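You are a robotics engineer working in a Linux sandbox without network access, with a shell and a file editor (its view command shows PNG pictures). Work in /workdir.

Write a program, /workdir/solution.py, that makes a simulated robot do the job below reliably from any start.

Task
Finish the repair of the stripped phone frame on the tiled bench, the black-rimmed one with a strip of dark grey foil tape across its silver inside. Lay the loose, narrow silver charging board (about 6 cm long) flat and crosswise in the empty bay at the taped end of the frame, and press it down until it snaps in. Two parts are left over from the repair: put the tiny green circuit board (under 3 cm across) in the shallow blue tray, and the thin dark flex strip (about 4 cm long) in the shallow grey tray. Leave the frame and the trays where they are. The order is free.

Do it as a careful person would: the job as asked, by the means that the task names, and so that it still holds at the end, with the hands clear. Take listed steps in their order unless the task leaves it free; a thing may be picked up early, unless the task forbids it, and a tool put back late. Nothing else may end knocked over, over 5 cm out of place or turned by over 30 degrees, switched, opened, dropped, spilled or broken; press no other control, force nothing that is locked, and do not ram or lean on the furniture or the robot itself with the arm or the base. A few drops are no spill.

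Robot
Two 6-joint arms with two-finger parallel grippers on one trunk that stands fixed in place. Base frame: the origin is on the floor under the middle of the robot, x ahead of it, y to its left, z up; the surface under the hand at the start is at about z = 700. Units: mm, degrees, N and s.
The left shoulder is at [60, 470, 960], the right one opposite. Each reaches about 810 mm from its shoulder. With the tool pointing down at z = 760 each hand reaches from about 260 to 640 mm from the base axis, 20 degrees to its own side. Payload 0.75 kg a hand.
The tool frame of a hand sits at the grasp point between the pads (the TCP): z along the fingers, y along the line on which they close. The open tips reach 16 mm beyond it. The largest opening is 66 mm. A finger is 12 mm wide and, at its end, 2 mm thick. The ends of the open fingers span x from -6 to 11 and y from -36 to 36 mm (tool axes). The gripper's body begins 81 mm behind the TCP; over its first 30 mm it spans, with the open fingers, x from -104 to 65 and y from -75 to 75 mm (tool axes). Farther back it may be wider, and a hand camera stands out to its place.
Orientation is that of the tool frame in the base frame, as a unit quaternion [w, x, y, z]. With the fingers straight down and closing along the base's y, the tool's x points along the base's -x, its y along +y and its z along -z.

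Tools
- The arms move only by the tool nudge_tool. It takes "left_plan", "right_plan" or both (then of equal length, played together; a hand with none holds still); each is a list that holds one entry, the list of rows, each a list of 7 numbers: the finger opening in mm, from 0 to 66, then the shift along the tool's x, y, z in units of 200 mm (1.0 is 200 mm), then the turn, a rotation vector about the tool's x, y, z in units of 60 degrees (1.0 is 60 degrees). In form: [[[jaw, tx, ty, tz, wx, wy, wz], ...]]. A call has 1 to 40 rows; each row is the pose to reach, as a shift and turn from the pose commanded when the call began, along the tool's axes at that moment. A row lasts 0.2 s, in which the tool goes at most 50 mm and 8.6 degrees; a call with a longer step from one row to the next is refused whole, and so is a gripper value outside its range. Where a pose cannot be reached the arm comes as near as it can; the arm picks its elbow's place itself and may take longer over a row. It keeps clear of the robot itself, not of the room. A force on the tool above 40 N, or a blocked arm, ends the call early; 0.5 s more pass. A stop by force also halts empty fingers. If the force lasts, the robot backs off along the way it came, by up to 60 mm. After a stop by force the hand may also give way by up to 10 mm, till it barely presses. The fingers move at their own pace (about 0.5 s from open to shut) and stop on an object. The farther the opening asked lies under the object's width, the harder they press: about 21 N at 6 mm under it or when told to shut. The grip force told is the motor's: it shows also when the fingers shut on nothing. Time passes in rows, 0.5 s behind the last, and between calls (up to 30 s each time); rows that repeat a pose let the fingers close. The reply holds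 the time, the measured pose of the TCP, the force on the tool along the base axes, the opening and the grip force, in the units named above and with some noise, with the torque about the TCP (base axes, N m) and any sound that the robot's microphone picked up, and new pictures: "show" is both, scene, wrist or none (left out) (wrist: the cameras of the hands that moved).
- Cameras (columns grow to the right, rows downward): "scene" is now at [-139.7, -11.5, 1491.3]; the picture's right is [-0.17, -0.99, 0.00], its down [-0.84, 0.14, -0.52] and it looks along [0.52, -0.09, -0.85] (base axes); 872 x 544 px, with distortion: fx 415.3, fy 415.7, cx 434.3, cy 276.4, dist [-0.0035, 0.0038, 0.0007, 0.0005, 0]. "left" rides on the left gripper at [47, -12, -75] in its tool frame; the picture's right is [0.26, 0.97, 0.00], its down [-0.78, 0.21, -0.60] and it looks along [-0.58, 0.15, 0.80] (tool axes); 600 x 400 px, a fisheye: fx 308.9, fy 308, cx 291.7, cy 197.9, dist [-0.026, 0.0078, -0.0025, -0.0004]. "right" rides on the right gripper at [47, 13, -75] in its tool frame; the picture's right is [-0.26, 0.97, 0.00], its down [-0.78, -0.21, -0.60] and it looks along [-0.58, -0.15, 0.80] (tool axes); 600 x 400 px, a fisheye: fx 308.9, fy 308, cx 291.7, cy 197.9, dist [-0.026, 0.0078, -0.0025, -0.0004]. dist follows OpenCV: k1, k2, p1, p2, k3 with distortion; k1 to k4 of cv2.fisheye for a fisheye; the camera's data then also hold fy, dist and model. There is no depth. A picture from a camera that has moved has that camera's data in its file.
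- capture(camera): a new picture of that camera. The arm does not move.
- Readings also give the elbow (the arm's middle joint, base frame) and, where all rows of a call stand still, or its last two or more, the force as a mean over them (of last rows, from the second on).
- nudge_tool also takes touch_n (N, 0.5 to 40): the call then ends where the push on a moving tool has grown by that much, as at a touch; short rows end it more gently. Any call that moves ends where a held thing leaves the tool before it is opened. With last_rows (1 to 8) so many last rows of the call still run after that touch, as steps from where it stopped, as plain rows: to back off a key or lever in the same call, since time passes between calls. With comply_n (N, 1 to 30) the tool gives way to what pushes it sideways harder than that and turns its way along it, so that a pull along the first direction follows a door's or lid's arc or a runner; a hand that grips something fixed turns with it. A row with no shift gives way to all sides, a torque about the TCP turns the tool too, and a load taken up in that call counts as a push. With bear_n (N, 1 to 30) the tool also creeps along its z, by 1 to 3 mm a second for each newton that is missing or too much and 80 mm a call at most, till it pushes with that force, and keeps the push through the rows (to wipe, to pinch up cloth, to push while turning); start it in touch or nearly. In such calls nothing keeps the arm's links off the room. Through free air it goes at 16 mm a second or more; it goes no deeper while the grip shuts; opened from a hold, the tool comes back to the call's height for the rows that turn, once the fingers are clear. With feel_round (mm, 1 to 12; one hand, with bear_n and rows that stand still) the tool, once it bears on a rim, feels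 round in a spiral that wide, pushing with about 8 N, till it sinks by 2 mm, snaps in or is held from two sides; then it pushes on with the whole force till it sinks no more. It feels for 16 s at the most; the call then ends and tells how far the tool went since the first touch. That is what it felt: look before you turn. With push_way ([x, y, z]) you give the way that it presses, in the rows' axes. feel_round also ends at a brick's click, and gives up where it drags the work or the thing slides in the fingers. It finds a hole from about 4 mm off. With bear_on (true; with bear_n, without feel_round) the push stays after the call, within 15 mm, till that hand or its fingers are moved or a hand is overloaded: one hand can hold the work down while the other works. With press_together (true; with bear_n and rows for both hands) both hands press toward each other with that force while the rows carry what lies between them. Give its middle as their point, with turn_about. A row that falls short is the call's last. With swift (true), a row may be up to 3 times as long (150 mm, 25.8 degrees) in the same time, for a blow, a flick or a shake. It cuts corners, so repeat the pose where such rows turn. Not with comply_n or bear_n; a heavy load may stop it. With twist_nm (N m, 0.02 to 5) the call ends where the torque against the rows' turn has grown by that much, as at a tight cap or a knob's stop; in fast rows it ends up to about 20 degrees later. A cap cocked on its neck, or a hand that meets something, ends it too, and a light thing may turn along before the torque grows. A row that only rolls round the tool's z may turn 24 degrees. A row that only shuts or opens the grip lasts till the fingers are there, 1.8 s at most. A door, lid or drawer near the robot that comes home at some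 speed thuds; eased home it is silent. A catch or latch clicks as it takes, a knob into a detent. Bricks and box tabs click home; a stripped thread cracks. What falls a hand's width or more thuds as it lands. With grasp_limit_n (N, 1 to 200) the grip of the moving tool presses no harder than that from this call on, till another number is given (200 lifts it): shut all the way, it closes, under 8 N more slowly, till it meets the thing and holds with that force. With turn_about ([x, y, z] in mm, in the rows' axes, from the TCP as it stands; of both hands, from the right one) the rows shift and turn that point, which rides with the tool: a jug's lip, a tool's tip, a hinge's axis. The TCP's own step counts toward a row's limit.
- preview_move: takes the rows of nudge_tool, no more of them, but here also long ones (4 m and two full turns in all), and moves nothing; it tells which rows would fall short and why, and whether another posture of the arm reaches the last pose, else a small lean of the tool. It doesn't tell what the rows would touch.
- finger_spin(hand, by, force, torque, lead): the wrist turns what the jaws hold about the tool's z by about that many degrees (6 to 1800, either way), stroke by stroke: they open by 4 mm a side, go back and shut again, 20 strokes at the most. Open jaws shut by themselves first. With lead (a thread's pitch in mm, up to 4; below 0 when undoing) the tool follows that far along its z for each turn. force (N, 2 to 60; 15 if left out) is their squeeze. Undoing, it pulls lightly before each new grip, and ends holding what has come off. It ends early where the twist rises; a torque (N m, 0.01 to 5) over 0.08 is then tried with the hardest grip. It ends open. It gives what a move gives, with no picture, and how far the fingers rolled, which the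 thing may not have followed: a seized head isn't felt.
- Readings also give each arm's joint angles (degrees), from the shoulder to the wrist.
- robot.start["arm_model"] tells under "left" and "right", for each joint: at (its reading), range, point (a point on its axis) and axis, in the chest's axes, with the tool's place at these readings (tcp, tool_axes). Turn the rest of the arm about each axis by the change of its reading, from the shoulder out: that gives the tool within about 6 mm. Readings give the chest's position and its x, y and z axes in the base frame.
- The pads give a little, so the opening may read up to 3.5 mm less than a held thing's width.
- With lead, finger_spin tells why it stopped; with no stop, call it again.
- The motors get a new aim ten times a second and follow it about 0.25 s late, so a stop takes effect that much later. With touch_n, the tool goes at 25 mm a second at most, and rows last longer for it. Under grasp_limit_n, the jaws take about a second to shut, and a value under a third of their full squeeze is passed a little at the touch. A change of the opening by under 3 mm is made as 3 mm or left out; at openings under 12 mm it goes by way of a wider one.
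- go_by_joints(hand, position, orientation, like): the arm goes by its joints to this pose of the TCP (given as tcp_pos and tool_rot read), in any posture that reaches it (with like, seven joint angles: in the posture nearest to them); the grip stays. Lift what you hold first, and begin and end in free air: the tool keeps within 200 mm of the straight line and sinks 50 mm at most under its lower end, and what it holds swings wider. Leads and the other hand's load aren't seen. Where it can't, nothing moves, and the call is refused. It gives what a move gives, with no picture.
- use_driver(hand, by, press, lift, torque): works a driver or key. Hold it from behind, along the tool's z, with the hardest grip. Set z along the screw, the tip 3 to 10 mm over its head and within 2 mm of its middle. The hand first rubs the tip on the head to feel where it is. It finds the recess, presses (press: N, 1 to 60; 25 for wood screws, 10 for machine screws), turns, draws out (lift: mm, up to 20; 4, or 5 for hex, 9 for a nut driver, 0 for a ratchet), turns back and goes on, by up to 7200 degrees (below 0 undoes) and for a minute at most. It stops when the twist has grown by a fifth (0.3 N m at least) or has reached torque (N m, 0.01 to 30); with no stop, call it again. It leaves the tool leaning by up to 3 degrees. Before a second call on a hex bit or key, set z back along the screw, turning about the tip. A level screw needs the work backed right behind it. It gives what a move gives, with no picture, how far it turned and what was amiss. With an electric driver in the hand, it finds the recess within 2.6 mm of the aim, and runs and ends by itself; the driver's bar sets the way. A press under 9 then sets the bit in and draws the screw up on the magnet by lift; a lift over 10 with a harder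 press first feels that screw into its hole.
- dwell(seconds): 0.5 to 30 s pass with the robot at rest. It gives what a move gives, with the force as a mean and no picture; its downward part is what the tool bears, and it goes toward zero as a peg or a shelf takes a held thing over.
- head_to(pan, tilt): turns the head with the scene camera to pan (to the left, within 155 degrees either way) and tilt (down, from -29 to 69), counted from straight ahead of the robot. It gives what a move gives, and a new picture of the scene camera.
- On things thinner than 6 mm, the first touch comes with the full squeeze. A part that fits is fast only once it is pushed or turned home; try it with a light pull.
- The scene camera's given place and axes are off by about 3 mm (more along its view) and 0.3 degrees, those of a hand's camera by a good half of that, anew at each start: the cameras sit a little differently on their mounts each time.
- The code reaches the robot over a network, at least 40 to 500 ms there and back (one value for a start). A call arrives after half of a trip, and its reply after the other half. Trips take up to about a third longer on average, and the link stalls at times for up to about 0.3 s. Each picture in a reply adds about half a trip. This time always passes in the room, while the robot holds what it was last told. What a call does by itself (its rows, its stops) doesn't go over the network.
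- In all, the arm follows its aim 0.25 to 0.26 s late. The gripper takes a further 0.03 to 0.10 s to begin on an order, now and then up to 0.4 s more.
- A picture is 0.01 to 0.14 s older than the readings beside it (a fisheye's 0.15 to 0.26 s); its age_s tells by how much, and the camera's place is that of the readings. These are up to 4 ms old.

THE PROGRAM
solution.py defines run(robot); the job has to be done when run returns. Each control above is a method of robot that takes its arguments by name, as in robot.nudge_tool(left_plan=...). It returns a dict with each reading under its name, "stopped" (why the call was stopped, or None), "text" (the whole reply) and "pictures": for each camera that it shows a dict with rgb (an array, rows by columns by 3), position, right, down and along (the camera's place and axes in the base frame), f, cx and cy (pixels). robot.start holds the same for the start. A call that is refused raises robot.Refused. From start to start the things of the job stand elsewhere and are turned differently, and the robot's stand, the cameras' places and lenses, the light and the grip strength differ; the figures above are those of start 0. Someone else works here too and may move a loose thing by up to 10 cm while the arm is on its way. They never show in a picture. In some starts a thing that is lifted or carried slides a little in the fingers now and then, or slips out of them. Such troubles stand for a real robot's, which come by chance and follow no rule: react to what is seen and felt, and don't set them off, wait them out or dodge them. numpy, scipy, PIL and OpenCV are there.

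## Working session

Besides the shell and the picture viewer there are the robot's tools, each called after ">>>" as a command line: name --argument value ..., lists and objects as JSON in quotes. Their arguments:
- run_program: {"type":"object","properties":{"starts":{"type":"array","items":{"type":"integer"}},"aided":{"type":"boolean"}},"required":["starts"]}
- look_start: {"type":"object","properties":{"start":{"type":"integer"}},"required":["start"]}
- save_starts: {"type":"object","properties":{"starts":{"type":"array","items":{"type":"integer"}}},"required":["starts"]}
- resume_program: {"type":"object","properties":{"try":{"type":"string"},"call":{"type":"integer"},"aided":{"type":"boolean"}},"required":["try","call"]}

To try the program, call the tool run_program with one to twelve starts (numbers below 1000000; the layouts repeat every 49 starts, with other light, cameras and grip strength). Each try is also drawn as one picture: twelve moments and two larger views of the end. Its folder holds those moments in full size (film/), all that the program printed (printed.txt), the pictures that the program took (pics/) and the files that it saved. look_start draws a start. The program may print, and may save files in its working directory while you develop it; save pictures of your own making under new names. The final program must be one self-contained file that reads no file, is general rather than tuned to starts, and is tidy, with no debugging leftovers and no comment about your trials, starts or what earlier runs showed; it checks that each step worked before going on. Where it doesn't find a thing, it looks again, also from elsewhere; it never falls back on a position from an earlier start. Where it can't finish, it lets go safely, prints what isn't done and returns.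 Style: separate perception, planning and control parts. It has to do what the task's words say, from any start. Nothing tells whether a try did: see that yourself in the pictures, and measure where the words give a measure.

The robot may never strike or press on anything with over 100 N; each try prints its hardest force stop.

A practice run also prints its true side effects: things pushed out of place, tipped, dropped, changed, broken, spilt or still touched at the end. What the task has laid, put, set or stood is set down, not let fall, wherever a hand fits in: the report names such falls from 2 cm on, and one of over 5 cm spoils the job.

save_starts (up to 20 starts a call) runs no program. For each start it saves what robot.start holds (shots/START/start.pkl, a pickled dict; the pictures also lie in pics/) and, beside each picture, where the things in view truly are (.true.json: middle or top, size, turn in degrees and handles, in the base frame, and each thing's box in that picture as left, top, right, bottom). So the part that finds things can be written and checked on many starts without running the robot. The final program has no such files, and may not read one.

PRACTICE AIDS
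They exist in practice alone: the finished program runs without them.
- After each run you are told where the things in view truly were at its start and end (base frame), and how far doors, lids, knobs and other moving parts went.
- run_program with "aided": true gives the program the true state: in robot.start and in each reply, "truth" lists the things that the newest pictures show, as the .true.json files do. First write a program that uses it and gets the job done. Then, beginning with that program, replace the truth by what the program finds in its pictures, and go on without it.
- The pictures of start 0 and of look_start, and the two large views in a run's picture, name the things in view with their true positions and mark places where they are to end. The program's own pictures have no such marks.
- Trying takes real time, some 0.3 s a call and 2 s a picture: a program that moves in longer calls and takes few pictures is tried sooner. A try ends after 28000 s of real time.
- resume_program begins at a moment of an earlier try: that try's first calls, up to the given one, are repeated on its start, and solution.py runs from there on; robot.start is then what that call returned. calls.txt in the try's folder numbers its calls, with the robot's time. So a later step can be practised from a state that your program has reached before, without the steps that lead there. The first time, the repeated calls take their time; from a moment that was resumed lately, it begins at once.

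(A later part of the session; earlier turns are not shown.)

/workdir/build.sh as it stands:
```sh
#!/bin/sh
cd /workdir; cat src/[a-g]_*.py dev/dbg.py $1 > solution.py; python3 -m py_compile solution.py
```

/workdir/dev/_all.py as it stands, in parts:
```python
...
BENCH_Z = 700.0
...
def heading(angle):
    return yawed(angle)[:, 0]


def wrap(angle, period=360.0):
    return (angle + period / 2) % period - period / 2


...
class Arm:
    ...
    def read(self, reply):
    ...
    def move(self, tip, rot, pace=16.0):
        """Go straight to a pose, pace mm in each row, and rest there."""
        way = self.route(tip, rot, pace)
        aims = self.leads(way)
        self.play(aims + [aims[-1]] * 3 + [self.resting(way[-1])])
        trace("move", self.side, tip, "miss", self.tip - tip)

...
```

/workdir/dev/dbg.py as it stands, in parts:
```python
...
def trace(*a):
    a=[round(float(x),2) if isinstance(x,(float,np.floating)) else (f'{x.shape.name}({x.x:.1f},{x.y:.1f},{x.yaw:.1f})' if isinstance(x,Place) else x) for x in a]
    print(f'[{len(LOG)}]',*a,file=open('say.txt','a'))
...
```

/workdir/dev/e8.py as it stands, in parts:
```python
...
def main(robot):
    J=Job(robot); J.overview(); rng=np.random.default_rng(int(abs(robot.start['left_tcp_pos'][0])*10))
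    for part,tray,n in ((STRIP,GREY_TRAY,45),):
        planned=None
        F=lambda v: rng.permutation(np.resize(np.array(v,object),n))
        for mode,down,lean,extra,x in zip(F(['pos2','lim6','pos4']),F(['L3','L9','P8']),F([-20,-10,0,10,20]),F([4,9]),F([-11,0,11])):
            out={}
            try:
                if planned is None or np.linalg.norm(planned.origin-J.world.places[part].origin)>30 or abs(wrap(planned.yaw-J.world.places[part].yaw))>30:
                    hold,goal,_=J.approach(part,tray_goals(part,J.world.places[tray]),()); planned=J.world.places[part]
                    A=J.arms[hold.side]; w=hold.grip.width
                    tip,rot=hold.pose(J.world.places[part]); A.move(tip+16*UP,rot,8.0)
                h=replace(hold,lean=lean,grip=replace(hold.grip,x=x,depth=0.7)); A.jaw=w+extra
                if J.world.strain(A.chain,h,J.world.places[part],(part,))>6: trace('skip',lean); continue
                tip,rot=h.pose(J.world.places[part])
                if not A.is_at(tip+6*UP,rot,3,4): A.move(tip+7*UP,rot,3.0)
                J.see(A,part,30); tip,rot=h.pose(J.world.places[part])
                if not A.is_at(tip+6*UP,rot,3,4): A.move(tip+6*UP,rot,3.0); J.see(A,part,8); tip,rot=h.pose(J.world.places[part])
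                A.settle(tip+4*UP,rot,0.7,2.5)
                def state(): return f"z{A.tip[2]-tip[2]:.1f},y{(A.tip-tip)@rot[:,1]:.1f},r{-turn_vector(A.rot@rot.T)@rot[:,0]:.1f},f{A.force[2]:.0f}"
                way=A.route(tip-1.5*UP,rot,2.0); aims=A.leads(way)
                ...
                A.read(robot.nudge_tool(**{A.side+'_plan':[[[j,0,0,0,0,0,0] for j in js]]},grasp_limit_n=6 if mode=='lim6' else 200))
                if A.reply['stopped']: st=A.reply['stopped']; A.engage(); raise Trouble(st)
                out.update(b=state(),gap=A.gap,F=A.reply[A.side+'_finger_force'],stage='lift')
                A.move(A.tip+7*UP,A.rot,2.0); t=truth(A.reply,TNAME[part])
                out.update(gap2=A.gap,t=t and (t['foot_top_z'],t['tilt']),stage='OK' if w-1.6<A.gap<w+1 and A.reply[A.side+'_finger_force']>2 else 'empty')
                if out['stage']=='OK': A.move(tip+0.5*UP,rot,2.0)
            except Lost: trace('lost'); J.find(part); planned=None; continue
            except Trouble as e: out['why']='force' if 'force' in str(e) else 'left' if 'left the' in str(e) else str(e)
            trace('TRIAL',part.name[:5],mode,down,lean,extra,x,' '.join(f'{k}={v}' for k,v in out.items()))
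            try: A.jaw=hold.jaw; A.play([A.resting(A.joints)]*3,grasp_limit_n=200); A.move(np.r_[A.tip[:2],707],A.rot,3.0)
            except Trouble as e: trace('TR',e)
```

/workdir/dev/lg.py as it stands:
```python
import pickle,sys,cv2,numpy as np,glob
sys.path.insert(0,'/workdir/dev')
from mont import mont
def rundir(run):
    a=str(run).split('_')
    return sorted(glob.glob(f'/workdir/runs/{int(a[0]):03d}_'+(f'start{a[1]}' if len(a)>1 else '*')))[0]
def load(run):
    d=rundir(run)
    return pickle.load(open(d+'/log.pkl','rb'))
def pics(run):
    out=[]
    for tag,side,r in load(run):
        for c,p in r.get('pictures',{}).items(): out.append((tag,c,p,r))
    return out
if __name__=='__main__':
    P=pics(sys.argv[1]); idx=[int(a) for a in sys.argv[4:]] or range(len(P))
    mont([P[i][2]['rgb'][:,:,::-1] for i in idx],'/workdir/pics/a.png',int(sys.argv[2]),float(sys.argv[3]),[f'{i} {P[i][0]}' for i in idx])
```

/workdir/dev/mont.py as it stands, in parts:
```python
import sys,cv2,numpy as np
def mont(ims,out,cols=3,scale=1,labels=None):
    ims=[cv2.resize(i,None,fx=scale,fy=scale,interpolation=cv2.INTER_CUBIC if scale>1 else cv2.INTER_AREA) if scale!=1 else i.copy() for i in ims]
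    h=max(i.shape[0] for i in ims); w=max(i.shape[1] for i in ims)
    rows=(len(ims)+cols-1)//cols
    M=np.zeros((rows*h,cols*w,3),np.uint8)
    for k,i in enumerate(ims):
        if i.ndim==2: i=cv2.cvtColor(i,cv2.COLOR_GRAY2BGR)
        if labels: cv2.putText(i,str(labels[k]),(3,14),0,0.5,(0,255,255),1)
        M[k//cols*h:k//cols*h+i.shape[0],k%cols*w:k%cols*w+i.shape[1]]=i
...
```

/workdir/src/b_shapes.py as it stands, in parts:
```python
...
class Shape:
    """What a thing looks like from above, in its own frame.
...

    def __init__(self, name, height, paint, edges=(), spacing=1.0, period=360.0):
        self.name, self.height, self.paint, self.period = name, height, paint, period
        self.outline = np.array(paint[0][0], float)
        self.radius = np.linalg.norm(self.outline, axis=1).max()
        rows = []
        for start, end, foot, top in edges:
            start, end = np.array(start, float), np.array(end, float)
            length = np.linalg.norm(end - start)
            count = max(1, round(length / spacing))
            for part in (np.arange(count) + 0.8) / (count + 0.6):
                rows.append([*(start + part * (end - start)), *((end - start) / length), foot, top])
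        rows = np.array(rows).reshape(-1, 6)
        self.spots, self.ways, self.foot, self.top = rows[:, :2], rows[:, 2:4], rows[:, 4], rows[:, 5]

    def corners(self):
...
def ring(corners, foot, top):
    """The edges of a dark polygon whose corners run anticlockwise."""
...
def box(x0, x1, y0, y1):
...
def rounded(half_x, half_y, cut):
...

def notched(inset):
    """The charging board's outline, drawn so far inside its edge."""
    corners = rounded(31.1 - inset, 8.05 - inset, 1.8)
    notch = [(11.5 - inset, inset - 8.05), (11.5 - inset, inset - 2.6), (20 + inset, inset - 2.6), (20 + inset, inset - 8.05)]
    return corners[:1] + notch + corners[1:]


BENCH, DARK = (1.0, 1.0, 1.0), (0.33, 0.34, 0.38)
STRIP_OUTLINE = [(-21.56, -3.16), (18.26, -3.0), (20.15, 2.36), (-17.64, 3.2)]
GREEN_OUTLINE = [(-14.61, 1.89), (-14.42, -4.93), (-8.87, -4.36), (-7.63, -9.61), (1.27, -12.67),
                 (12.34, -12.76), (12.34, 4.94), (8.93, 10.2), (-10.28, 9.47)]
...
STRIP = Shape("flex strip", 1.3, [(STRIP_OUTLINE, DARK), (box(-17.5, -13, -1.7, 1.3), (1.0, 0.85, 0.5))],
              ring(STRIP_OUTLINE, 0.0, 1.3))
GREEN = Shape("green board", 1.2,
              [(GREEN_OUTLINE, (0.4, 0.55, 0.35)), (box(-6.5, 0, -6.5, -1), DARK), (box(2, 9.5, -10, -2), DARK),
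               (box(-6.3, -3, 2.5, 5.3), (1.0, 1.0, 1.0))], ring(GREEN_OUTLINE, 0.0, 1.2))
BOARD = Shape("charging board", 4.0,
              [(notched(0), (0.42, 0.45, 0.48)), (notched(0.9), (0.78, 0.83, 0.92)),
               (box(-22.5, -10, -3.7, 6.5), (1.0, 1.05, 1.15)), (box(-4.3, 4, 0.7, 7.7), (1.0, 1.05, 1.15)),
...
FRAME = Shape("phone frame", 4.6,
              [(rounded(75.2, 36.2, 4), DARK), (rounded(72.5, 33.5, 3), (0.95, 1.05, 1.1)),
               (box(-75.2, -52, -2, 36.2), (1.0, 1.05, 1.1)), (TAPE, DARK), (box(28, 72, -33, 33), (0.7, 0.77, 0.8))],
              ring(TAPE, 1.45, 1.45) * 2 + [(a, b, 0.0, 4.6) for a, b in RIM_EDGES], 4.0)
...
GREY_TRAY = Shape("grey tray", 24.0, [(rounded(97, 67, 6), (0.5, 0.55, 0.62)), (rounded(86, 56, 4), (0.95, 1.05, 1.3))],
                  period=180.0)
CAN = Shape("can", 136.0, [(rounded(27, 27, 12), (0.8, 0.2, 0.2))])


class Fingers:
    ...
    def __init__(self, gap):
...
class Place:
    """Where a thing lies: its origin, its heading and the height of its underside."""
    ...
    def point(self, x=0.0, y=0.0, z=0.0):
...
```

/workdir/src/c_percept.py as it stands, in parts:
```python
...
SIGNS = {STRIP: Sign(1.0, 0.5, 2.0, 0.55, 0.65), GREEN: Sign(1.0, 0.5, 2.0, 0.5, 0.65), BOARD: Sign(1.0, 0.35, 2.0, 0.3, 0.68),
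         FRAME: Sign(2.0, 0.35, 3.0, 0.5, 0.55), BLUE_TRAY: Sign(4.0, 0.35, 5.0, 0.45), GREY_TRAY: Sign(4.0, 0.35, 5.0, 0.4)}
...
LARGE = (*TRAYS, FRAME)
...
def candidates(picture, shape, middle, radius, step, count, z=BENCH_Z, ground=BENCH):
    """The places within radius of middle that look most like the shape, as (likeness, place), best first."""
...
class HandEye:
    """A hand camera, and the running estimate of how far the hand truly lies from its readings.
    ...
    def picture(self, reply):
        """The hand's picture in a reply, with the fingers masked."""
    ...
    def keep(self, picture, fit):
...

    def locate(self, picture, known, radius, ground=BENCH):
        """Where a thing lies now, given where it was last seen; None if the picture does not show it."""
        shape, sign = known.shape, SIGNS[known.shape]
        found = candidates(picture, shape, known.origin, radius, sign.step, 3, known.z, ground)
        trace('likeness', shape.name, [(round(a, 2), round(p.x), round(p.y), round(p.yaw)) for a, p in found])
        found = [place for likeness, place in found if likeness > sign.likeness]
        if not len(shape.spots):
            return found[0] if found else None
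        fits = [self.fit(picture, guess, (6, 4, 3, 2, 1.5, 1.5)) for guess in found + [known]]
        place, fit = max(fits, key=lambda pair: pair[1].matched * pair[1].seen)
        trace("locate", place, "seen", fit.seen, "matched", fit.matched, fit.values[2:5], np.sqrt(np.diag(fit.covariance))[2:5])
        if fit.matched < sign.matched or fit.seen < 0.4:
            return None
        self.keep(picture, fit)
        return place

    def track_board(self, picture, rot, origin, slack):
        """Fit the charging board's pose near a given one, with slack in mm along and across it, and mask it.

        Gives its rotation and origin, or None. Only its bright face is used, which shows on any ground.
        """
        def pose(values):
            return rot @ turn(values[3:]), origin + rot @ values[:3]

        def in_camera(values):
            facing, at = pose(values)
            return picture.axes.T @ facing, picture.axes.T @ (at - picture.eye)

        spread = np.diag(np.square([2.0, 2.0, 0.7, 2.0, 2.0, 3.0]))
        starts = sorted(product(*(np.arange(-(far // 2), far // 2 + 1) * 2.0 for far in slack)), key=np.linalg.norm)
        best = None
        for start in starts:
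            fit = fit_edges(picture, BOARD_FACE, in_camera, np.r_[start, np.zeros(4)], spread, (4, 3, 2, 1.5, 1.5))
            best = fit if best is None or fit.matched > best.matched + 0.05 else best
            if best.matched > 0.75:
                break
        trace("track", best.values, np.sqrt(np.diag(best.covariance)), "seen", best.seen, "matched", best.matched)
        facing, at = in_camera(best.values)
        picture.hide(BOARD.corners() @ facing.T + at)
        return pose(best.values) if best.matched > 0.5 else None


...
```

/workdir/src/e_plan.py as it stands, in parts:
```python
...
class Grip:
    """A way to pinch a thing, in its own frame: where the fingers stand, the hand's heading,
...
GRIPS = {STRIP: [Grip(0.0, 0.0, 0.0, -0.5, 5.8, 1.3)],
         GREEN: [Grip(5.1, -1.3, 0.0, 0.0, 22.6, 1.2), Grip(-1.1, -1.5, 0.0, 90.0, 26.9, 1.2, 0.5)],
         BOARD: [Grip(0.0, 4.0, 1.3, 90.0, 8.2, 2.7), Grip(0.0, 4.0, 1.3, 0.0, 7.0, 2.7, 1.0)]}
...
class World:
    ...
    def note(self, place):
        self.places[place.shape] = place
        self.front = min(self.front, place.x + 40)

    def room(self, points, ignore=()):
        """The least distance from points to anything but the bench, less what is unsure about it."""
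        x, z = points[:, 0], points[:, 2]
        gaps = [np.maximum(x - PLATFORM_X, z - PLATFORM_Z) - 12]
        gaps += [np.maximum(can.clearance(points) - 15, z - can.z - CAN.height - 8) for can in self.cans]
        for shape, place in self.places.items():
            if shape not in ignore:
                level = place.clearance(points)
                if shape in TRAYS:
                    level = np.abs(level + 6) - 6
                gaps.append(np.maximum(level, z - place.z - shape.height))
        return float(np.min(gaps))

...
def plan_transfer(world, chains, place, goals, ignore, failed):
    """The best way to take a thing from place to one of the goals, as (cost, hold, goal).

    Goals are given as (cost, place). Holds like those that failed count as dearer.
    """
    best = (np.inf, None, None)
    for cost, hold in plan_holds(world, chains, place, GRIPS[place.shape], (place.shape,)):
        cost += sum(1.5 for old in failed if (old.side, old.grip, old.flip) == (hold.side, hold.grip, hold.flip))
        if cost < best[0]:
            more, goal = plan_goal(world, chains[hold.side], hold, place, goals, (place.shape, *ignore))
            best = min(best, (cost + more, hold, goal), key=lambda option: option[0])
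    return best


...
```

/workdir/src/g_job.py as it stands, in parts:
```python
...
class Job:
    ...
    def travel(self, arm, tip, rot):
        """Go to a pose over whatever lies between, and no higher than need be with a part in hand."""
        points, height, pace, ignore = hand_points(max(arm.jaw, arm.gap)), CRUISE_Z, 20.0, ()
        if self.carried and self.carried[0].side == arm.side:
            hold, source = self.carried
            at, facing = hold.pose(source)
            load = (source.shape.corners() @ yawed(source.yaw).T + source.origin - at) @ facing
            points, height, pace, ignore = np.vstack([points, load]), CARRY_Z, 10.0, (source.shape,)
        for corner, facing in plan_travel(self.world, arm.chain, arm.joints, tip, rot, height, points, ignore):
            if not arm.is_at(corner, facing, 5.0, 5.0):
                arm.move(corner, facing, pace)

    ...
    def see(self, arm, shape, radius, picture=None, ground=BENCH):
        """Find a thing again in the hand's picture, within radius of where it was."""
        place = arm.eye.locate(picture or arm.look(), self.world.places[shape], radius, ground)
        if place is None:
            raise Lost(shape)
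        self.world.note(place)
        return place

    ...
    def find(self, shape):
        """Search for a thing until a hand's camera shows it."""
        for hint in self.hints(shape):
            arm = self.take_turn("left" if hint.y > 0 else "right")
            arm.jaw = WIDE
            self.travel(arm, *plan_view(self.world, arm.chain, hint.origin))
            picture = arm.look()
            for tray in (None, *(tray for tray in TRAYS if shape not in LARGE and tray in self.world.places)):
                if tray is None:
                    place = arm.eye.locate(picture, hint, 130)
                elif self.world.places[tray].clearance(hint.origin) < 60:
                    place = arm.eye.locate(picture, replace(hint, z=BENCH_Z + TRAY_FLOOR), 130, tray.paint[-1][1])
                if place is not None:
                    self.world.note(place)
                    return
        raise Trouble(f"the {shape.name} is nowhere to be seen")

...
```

```bash
cd /workdir && sed -n 1,60p runs/017_start6/say.txt | grep -v "survey" | cut -c1-200 | head -50; python3 dev/lg.py 17 3 0.9 4 5 6 7 8 9 10 11 12
```

```text
[4] move left [ 380.  260. 1040.] miss [-0.7  -0.6   1.98]
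[5] move right [ 380. -260. 1040.] miss [-0.37 -0.8   1.99]
[6] PLAN 1.37 False Hold(side='right', grip=Grip(x=0.0, y=0.0, z=0.0, yaw=-0.5, width=5.8, depth=1.3, cost=0.0), flip=0.0, lean=0) flex strip(470.0,-365.0,150.0)
[7] move right [ 386. -186.  770.] miss [-0.25 -0.18  0.  ]
[8] move right [ 386. -186.  740.] miss [-0.08 -0.76 -0.71]
[9] likeness flex strip [(0.87, 387, -194, 151), (0.69, 382, -191, 331), (0.68, 460, -55, 214)]
[9] locate flex strip(386.3,-193.2,149.2) seen 1.0 matched 0.86 [3.65 0.64 0.55] [1.2  2.18 2.4 ]
[10] move right [ 386.25 -193.24  716.  ] miss [-0.24 -0.7  -0.09]
[11] move right [ 399.07 -200.92  708.68] miss [-0.04  0.18  0.17]
[12] likeness flex strip [(0.67, 387, -185, 151), (0.63, 381, -181, 326), (0.54, 390, -187, 326)]
[12] locate flex strip(388.8,-186.7,149.7) seen 0.73 matched 0.82 [ 1.64 -1.59  1.22] [1.13 1.86 2.29]
[13] move right [ 401.66 -194.23  707.68] miss [ 0.59 -0.46  0.39]
[14] likeness flex strip [(0.73, 389, -187, 151), (0.54, 390, -187, 331), (0.48, 381, -182, 331)]
[14] locate flex strip(388.9,-186.8,149.8) seen 0.78 matched 0.89 [ 0.63 -1.01  1.22] [0.92 1.75 2.09]
[14] settled 0 [-0.61  0.34 -1.49 -0.52  0.13 -0.  ]
[17] move right [ 401.41 -196.63  711.52] miss [ 1.08  0.7  -0.05]
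[17] TRIAL flex  lim6 P8 -20 9 -11 a=z3.1,y0.2,r0.1,f19 stage=empty b=z2.8,y2.1,r0.4,f20 gap=12.0 F=4.6 gap2=0.0 t=([705.0, 729.0], 92)
[19] move right [ 402.5  -195.92  707.  ] miss [0.63 0.01 0.18]
[20] move right [ 381.85 -182.75  707.85] miss [-0.14 -0.16  0.17]
[21] likeness flex strip [(0.48, 389, -192, 326), (0.45, 399, -199, 146), (0.41, 398, -198, 331)]
[21] locate flex strip(385.9,-186.1,146.9) seen 0.77 matched 0.23 [ 0.49 -0.96  1.28] [1.25 1.77 2.1 ]
[21] lost
[22] move right [ 381.76 -182.93  770.  ] miss [0.31 0.29 0.61]
[23] move right [ 358.55 -212.92  790.  ] miss [ 0.19 -0.34  1.14]
[24] likeness flex strip [(0.61, 412, -85, 29), (0.61, 483, -314, 180), (0.58, 474, -314, 180)]
[24] locate flex strip(485.0,-315.5,179.7) seen 1.0 matched 0.54 [ 1.24 -1.59  0.9 ] [1.74 1.69 1.79]
[25] move right [ 358.84 -213.26  870.  ] miss [ 0.1  -0.5   0.84]
[26] move right [ 380. -260. 1040.] miss [-1.02  0.05  1.75]
[28] move right [410.89 -89.42 790.  ] miss [-0.26  0.21  2.33]
[29] likeness flex strip [(0.64, 367, -88, 302), (0.59, 392, -70, 302), (0.59, 401, -64, 122)]
[29] locate flex strip(365.3,-87.8,301.1) seen 1.0 matched 0.44 [ 1.49 -1.64  1.99] [2.51 1.74 1.87]
[30] move right [ 357.68 -214.09  790.  ] miss [0.69 0.14 0.93]
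[31] likeness flex strip [(0.6, 416, -82, 29), (0.59, 484, -314, 180), (0.58, 435, -70, 29)]
[31] locate flex strip(486.7,-317.0,179.8) seen 1.0 matched 0.48 [ 2.21 -2.29  1.17] [2.89 1.87 1.82]
[32] move right [ 358.27 -213.85  870.  ] miss [0.53 0.62 1.42]
[33] move right [ 380. -260. 1040.] miss [0.08 0.39 2.05]
[35] move right [ 266.09 -341.22  790.  ] miss [0.52 0.04 1.13]
[36] likeness flex strip [(0.72, 366, -201, 331), (0.71, 371, -204, 151), (0.58, 397, -354, 92)]
[36] locate flex strip(376.8,-195.1,150.7) seen 0.92 matched 0.77 [ 1.14  0.41 -0.28] [3.54 1.24 1.46]
[36] PLAN 1.31 False Hold(side='right', grip=Grip(x=0.0, y=0.0, z=0.0, yaw=-0.5, width=5.8, depth=1.3, cost=0.0), flip=0.0, lean=0) flex strip(470.0,-365.0,150.0)
[37] move right [ 376.79 -195.13  770.  ] miss [ 0.21 -0.55 -0.35]
[38] move right [ 376.79 -195.13  740.  ] miss [-0.43  0.35  0.14]
```

View /workdir/pics/a.png

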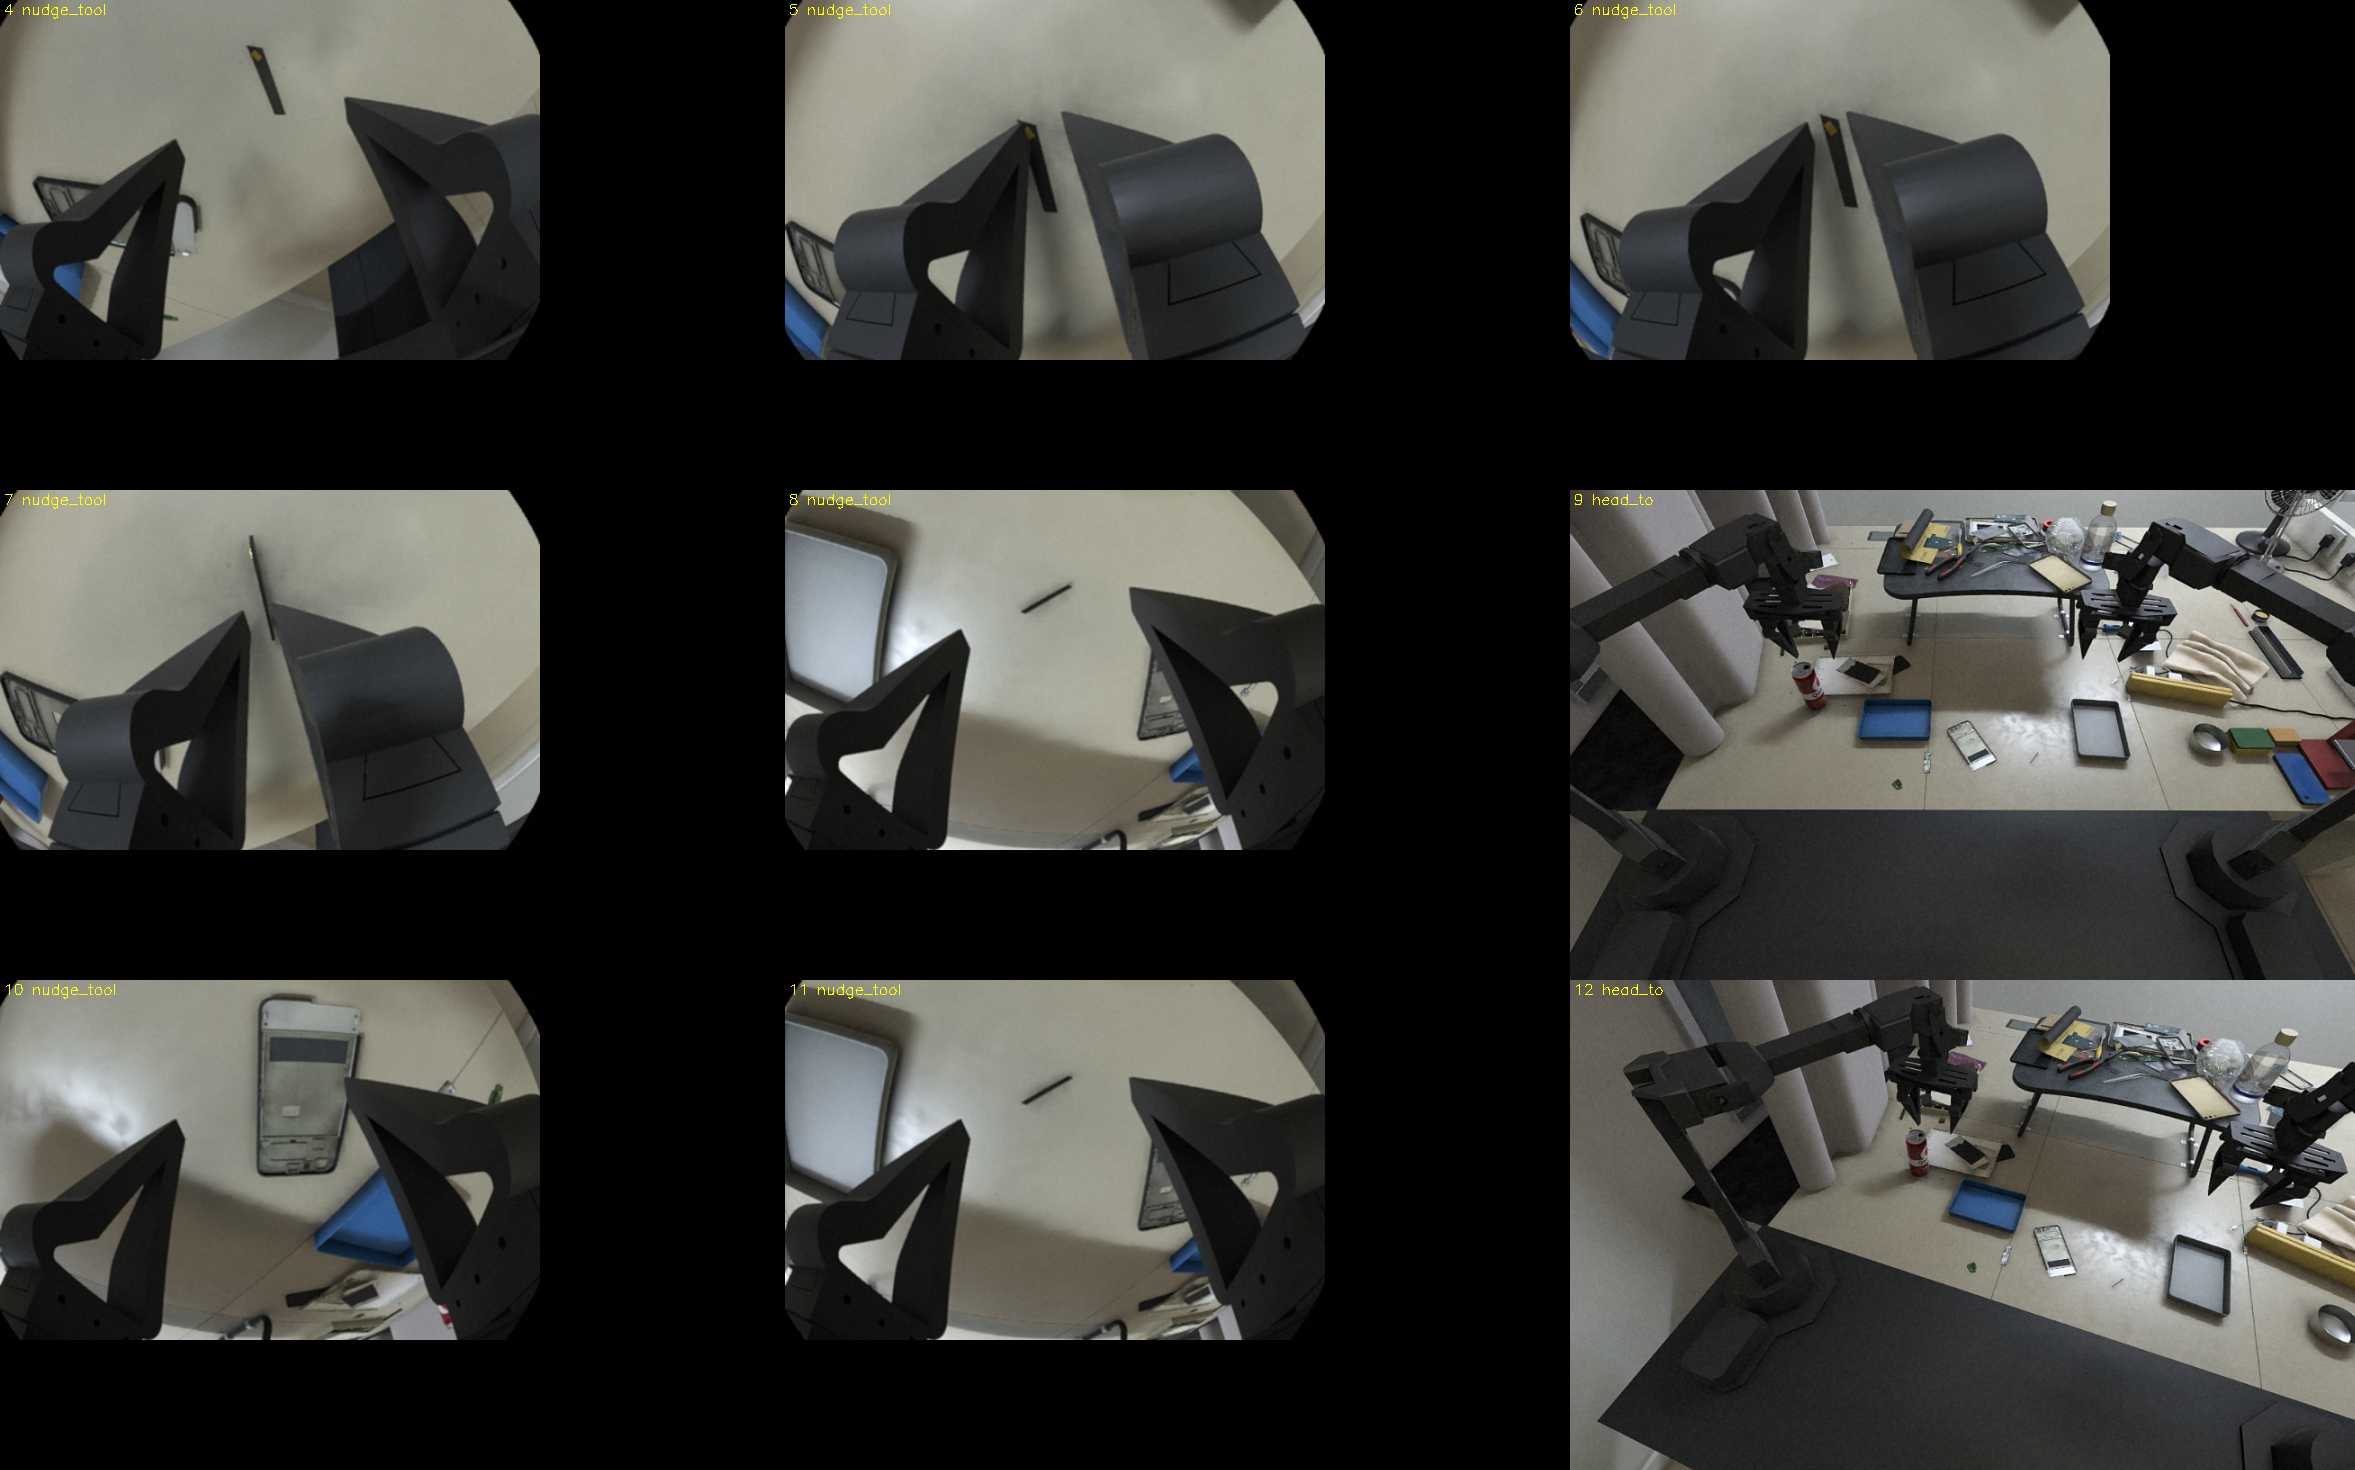

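```bash
cd /workdir && python3 - <<'E'
import re
p='src/b_shapes.py'; s=open(p).read()
s=s.replace('''    def __init__(self, name, height, paint, edges=(), spacing=1.0, period=360.0):
        self.name, self.height, self.paint, self.period = name, height, paint, period
''','''    def __init__(self, name, height, paint, edges=(), spacing=1.0, period=360.0, thing=None):
        self.name, self.height, self.paint, self.period = name, height, paint, period
        self.thing = thing or self   # the thing the right way up, if this is another side of it
''')
s=s.replace('''def notched(inset):''','''def mirrored(corners):
    return [(x, -y) for x, y in corners[::-1]]


def notched(inset):''')
s=s.replace('''              ring(STRIP_OUTLINE, 0.0, 1.3))
''','''              ring(STRIP_OUTLINE, 0.0, 1.3))
STRIP_BACK = Shape(STRIP.name, 1.3, [(mirrored(STRIP_OUTLINE), DARK)], ring(mirrored(STRIP_OUTLINE), 0.0, 1.3), thing=STRIP)
STRIP_ON_EDGE = Shape(STRIP.name, 5.8, [(box(-20, 20, -1.5, 1.5), DARK)], ring(box(-19.3, 19.3, -0.5, 0.5), 0.0, 5.8),
                      period=180.0, thing=STRIP)
''')
s=s.replace('''ring(GREEN_OUTLINE, 0.0, 1.2))
''','''ring(GREEN_OUTLINE, 0.0, 1.2))
GREEN_BACK = Shape(GREEN.name, 1.2, [(mirrored(GREEN_OUTLINE), (0.4, 0.55, 0.35))], ring(mirrored(GREEN_OUTLINE), 0.0, 1.2), thing=GREEN)
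''')
s=s.replace('''CAN = Shape("can", 136.0, [(rounded(27, 27, 12), (0.8, 0.2, 0.2))])
''','''CAN = Shape("can", 136.0, [(rounded(27, 27, 12), (0.8, 0.2, 0.2))])
LOOKS = {STRIP: (STRIP, STRIP_BACK, STRIP_ON_EDGE), GREEN: (GREEN, GREEN_BACK)}
''')
open(p,'w').write(s)
p='src/c_percept.py'; s=open(p).read()
old=s[s.index('    def locate(self'):s.index('    def track_board')]
new='''    def locate(self, picture, known, radius, free, ground=BENCH):
        """Where a thing lies now, given where it was last seen; None if the picture does not show it.

        free(place) tells whether it can lie there. It may have fallen on another side.
        """
        thing, fits = known.shape.thing, []
        sign = SIGNS[thing]
        for shape in sorted(LOOKS.get(thing, [thing]), key=lambda look: look is not known.shape):
            found = candidates(picture, shape, known.origin, radius, sign.step, 4, known.z, ground)
            trace('likeness', shape.name, [(round(a, 2), round(p.x), round(p.y), round(p.yaw)) for a, p in found])
            found = [place for likeness, place in found if likeness > sign.likeness and free(place)]
            if not len(shape.spots):
                return found[0] if found else None
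            fits += [self.fit(picture, guess, (6, 4, 3, 2, 1.5, 1.5)) for guess in found + [replace(known, shape=shape)]]
            place, fit = max(fits, key=lambda pair: pair[1].matched * min(pair[1].seen, 0.7))
            trace("locate", LOOKS.get(thing, [thing]).index(place.shape), place, "seen", fit.seen, "matched", fit.matched, fit.values[2:5], np.sqrt(np.diag(fit.covariance))[2:5])
            if fit.matched > sign.matched + 0.12:
                break
        if fit.matched < sign.matched or fit.seen < 0.4:
            return None
        self.keep(picture, fit)
        return place

'''
s=s.replace(old,new)
open(p,'w').write(s)
p='src/e_plan.py'; s=open(p).read()
s=s.replace('''         GREEN: [Grip(5.1''','''         STRIP_BACK: [Grip(0.0, 0.0, 0.0, 0.5, 5.8, 1.3)],
         STRIP_ON_EDGE: [Grip(0.0, 0.0, 1.5, 0.0, 0.8, 4.0)],
         GREEN_BACK: [Grip(5.1, 1.3, 0.0, 0.0, 22.6, 1.2), Grip(-1.1, 1.5, 0.0, 90.0, 26.9, 1.2, 0.5)],
         GREEN: [Grip(5.1''')
s=s.replace("self.places[place.shape] = place","self.places[place.shape.thing] = place")
s=s.replace('''    def room(self, points''','''    def is_free(self, place):
        """Whether a thing can lie at a place: a small one not on the frame, nor on a tray's wall."""
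        for other in map(self.places.get, LARGE):
            if other and place.shape not in LARGE:
                clearance = other.clearance(place.origin)
                if clearance < 2 and (other.shape is FRAME or place.z == BENCH_Z or clearance > -8):
                    return False
        return True

    def room(self, points''')
s=s.replace("GRIPS[place.shape], (place.shape,)):","GRIPS[place.shape], (place.shape.thing,)):")
s=s.replace("goals, (place.shape, *ignore))","goals, (place.shape.thing, *ignore))")
open(p,'w').write(s)
p='src/g_job.py'; s=open(p).read()
s=s.replace("self.world.places[shape], radius, ground)","self.world.places[shape], radius, self.world.is_free, ground)")
s=s.replace("locate(picture, hint, 130)","locate(picture, hint, 130, self.world.is_free)")
s=s.replace("130, tray.paint[-1][1])","130, self.world.is_free, tray.paint[-1][1])")
s=s.replace("10.0, (source.shape,)","10.0, (source.shape.thing,)")
open(p,'w').write(s)
p='dev/e8.py'; s=open(p).read()
s=s.replace("            out={}\n","            out={}\n            if mode=='lim6' and down=='P8': down='L3'\n")
s=s.replace("                h=replace(hold,lean=lean","""                if J.world.places[part].shape is STRIP_ON_EDGE:
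                    pl=J.world.places[part]; A.jaw=0.0; n_=heading(pl.yaw+90); A.move(pl.point(0,-8,12),A.rot,5.0); A.move(pl.point(0,-8,3.5),A.rot,3.0); A.move(pl.point(0,3,3.5),A.rot,2.0); A.jaw=15.0; A.move(pl.point(0,3,20),A.rot,3.0)
                    trace('TR toppled',J.see(A,part,30)); planned=None; continue
                h=replace(hold,lean=lean""")
s=s.replace("or abs(wrap(planned.yaw-J.world.places[part].yaw))>30:","or abs(wrap(planned.yaw-J.world.places[part].yaw))>30 or planned.shape is not J.world.places[part].shape:")
s=s.replace("trace('TRIAL',part.name[:5],mode","trace('TRIAL',part.name[:4]+str(LOOKS[part].index(J.world.places[part].shape)),mode")
s=s.replace("    for part,tray,n in ((STRIP,GREY_TRAY,45),):","    rng=np.random.default_rng(5)\n    for part,tray,n in ((STRIP,GREY_TRAY,45),):")
open(p,'w').write(s)
E
./build.sh dev/e8.py; python3 - <<'E'
import sys; sys.path.insert(0,'/workdir/dev')
from S import *
import sol
sol.trace=lambda *a: print(*[f'({x.x:.1f},{x.y:.1f},{x.yaw:.1f})' if isinstance(x,Place) else x for x in a])
L=load(17); eye=HandEye('right',L[0][2]); k=Place(STRIP,386,-190,150)
for i,(n,kw,r) in enumerate(L[1:40]):
    if 'right' in (r.get('pictures') or {}):
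        print('--',i); p=eye.locate(eye.picture(r),k,30,lambda p:True); k=p or k
E
```

```text
-- 7
likeness flex strip [(0.87, 387, -194, 151), (0.69, 382, -191, 331), (0.58, 396, -200, 151), (0.58, 391, -196, 331)]
locate 0 (386.3,-193.2,149.2) seen 1.0 matched 0.8571428571428571 [3.65 0.64 0.55] [1.2  2.18 2.4 ]
-- 10
likeness flex strip [(0.67, 387, -185, 151), (0.63, 381, -181, 326), (0.54, 390, -187, 326), (0.53, 372, -175, 326)]
locate 0 (388.8,-186.7,149.7) seen 0.7252747252747253 matched 0.8181818181818182 [ 1.64 -1.59  1.22] [1.13 1.86 2.29]
-- 12
likeness flex strip [(0.73, 389, -187, 151), (0.54, 390, -187, 331), (0.48, 381, -182, 331), (0.43, 398, -192, 151)]
locate 0 (388.9,-186.8,149.8) seen 0.7802197802197802 matched 0.8873239436619719 [ 0.63 -1.01  1.22] [0.92 1.75 2.09]
-- 19
likeness flex strip [(0.48, 389, -192, 326), (0.45, 399, -199, 146), (0.41, 398, -198, 331), (0.41, 389, -193, 146)]
locate 0 (385.9,-186.1,146.9) seen 0.7692307692307693 matched 0.22857142857142856 [ 0.49 -0.96  1.28] [1.25 1.77 2.1 ]
likeness flex strip [(0.5, 390, -193, 326), (0.48, 399, -199, 146), (0.47, 390, -193, 146), (0.47, 400, -200, 326)]
locate 0 (385.9,-186.1,146.9) seen 0.7692307692307693 matched 0.22857142857142856 [ 0.49 -0.96  1.28] [1.25 1.77 2.1 ]
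likeness flex strip [(0.72, 390, -192, 146), (0.7, 399, -198, 146), (0.53, 408, -204, 146), (0.52, 381, -186, 146)]
locate 2 (390.2,-191.8,146.6) seen 0.775 matched 0.6935483870967742 [ 0.87  0.47 -0.21] [1.24 0.75 1.31]
-- 22
likeness flex strip [(0.9, 387, -199, 146), (0.75, 378, -193, 146), (0.73, 397, -205, 146), (0.59, 369, -187, 146)]
locate 2 (387.5,-199.0,147.6) seen 1.0 matched 0.825 [ 0.82  0.51 -0.11] [1.89 0.83 1.34]
-- 27
likeness flex strip [(0.06, 417, -212, 107), (0.06, 413, -199, 107), (0.04, 409, -188, 112), (0.04, 418, -169, 102)]
locate 2 (387.5,-199.0,147.6) seen 0.0 matched 0.0 [ 0.82  0.51 -0.11] [2.62 1.08 1.51]
likeness flex strip [(0.05, 417, -208, 112), (0.04, 415, -205, 282), (0.04, 411, -174, 156), (0.03, 418, -214, 292)]
locate 2 (387.5,-199.0,147.6) seen 0.0 matched 0.0 [ 0.82  0.51 -0.11] [2.62 1.08 1.51]
likeness flex strip [(0.04, 418, -210, 107), (0.04, 413, -200, 292), (0.04, 418, -215, 292), (0.04, 413, -200, 107)]
locate 2 (387.5,-199.0,147.6) seen 0.0 matched 0.0 [ 0.82  0.51 -0.11] [2.62 1.08 1.51]
-- 29
likeness flex strip [(0.91, 386, -198, 146), (0.76, 395, -204, 146), (0.74, 377, -192, 146), (0.61, 404, -210, 146)]
locate 2 (387.3,-198.9,147.4) seen 1.0 matched 0.8375 [0.76 0.6  0.05] [2.93 1.05 1.51]
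-- 34
likeness flex strip [(0.68, 373, -196, 151), (0.57, 382, -202, 146), (0.57, 364, -191, 151), (0.4, 391, -206, 151)]
locate 2 (376.5,-192.0,149.7) seen 0.9125 matched 0.7945205479452054 [ 3.87  0.67 -0.48] [2.7  1.13 1.39]
-- 37
likeness flex strip [(0.87, 387, -195, 146), (0.75, 378, -189, 146), (0.74, 396, -201, 146), (0.59, 369, -183, 146)]
locate 2 (387.9,-195.3,146.8) seen 1.0 matched 0.7875 [-0.07  1.23 -0.94] [1.1  1.03 1.52]
```

>>> run_program --starts '[6]' --aided true

```text
start 6: the program ran to its end; ended at 225 s after 96 calls; force stops 1, the hardest at 40 N; side effects: none; picture: runs/018_start6/film.png
truly, at the start (base frame, mm): stripped phone frame middle [425.0, -32.0, 703.0], turned 29.0 degrees; small circuit board middle [306.0, 148.0, 701.0], turned 50.0 degrees; board tray top [500.0, 170.0, 702.0], turned -90.0 degrees; black flex strip middle [385.0, -192.0, 701.0], turned 169.0 degrees; scrap tray top [471.0, -375.0, 702.0], turned -4.0 degrees; grey scrap tray middle [471.0, -375.0, 712.0], turned -4.0 degrees; charging board middle [370.0, 80.0, 702.0], turned -90.0 degrees; foil tape strip middle [400.0, -65.0, 702.0], turned 29.0 degrees; foil tape tail middle [390.0, -47.0, 702.0], turned to -0.2 degrees (shut 0.0, open 100.0); far board catch middle [355.0, -35.0, 703.0], slid to -0.0 (shut 0.0, open 1.0); narrow charger lead tip middle [593.0, -493.0, 703.0], turned 179.0 degrees; foil tape tail middle [382.0, -33.0, 702.0], turned to 0.2 degrees (shut 0.0, open 100.0); blue board tray middle [500.0, 170.0, 712.0], turned -90.0 degrees; wide charger lead tip middle [659.0, -468.0, 703.0], turned 135.0 degrees; gold phone back cover middle [809.0, -268.0, 961.0], turned -147.0 degrees; white charging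 lead middle [674.0, -532.0, 711.0]
truly, at the end (base frame, mm): stripped phone frame middle [425.0, -32.0, 703.0], turned 29.0 degrees; small circuit board middle [306.0, 148.0, 701.0], turned 50.0 degrees; board tray top [500.0, 170.0, 702.0], turned -90.0 degrees; black flex strip middle [484.0, -285.0, 701.0], turned 153.0 degrees; scrap tray top [470.0, -386.0, 702.0], turned -3.0 degrees; grey scrap tray middle [470.0, -386.0, 712.0], turned -3.0 degrees; narrow charger lead tip middle [593.0, -493.0, 703.0], turned 179.0 degrees; foil tape strip middle [400.0, -65.0, 702.0], turned 29.0 degrees; wide charger lead tip middle [659.0, -468.0, 703.0], turned 135.0 degrees; foil tape tail middle [390.0, -47.0, 702.0], turned to -0.2 degrees (shut 0.0, open 100.0); foil tape tail middle [382.0, -33.0, 702.0], turned to 0.2 degrees (shut 0.0, open 100.0); white charging lead middle [674.0, -532.0, 711.0]; narrow white charger middle [659.0, -560.0, 726.0], turned -104.0 degrees; soldering iron plug middle [701.0, -561.0, 705.0], turned 165.0 degrees; white charging lead middle [705.0, -562.0, 708.0]; yellow power strip middle [604.0, -626.0, 726.0], turned -104.0 degrees
truly, parts that move: foil tape tail turns from 0 (shut) to 100 (open) degrees: -0.2 at the start, -0.2 to -0.2 on the way, -0.2 at the end; far board catch slides from 0 (shut) to 1 (open) mm: -0 at the start, -0 to -0 on the way, -0 at the end; foil tape tail turns from 0 (shut) to 100 (open) degrees: 0.2 at the start, 0.2 to 0.2 on the way, 0.2 at the end
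```

```bash
cd /workdir; grep "TRIAL\|TR \|skip\|lost" runs/018_start6/say.txt | cut -c1-150 | sed 's/TRIAL flex//; s/stage=//'
```

```text
[18] 0 pos2 L9 20 9 0 a=z1.7,y-0.2,r-0.1,f19 empty b=z1.3,y2.8,r0.6,f22 gap=6.2 F=6.0 gap2=4.5 t=([700.0, 701.0], 0)
[28] 0 lim6 L9 20 9 11 a=z1.1,y0.9,r0.2,f17 empty b=z1.2,y4.6,r0.6,f21 gap=8.0 F=5.5 gap2=0.0 t=([700.0, 701.0], 0)
[36] 1 pos2 P8 -10 4 11 a=z5.6,y-2.0,r-0.4,f21 empty b=z5.6,y-1.9,r-0.4,f20 gap=8.2 F=0.0 gap2=3.2 t=([700.0, 701.0], 0)
[50] 0 pos2 P8 -10 9 -11 a=z2.9,y0.3,r0.0,f20 lift b=z2.9,y-0.6,r-0.1,f16 gap=4.5 F=2.9 why=left
[68] 0 pos4 L3 0 4 0 a=z1.1,y-0.9,r-0.2,f13 close why=force
[78] 0 pos2 L9 10 4 -11 a=z0.8,y0.1,r0.1,f17 close why=left
[89] 0 lim6 L3 20 9 0 a=z1.7,y-0.6,r-0.2,f12 lift b=z1.5,y0.2,r-0.3,f13 gap=5.2 F=3.9 why=left
[97] skip -10
[97] skip 0
[97] skip -20
[97] skip -20
[97] skip 0
[97] skip -20
[97] skip 0
[97] skip -10
[97] skip -20
[97] skip 10
[97] skip -20
[97] skip 10
[97] skip 20
[97] skip 20
[97] skip 10
[97] skip -20
[97] skip -10
[97] skip 10
[97] skip 10
[97] skip 0
[97] skip -10
[97] skip 10
[97] skip 0
[97] skip 10
[97] skip 0
[97] skip 0
[97] skip -20
[97] skip -10
[97] skip -20
[97] skip -10
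[97] skip 20
[97] skip -10
[97] skip 20
[97] skip 20
[97] skip 0
[97] skip 10
[97] skip 20
[97] skip -20
```

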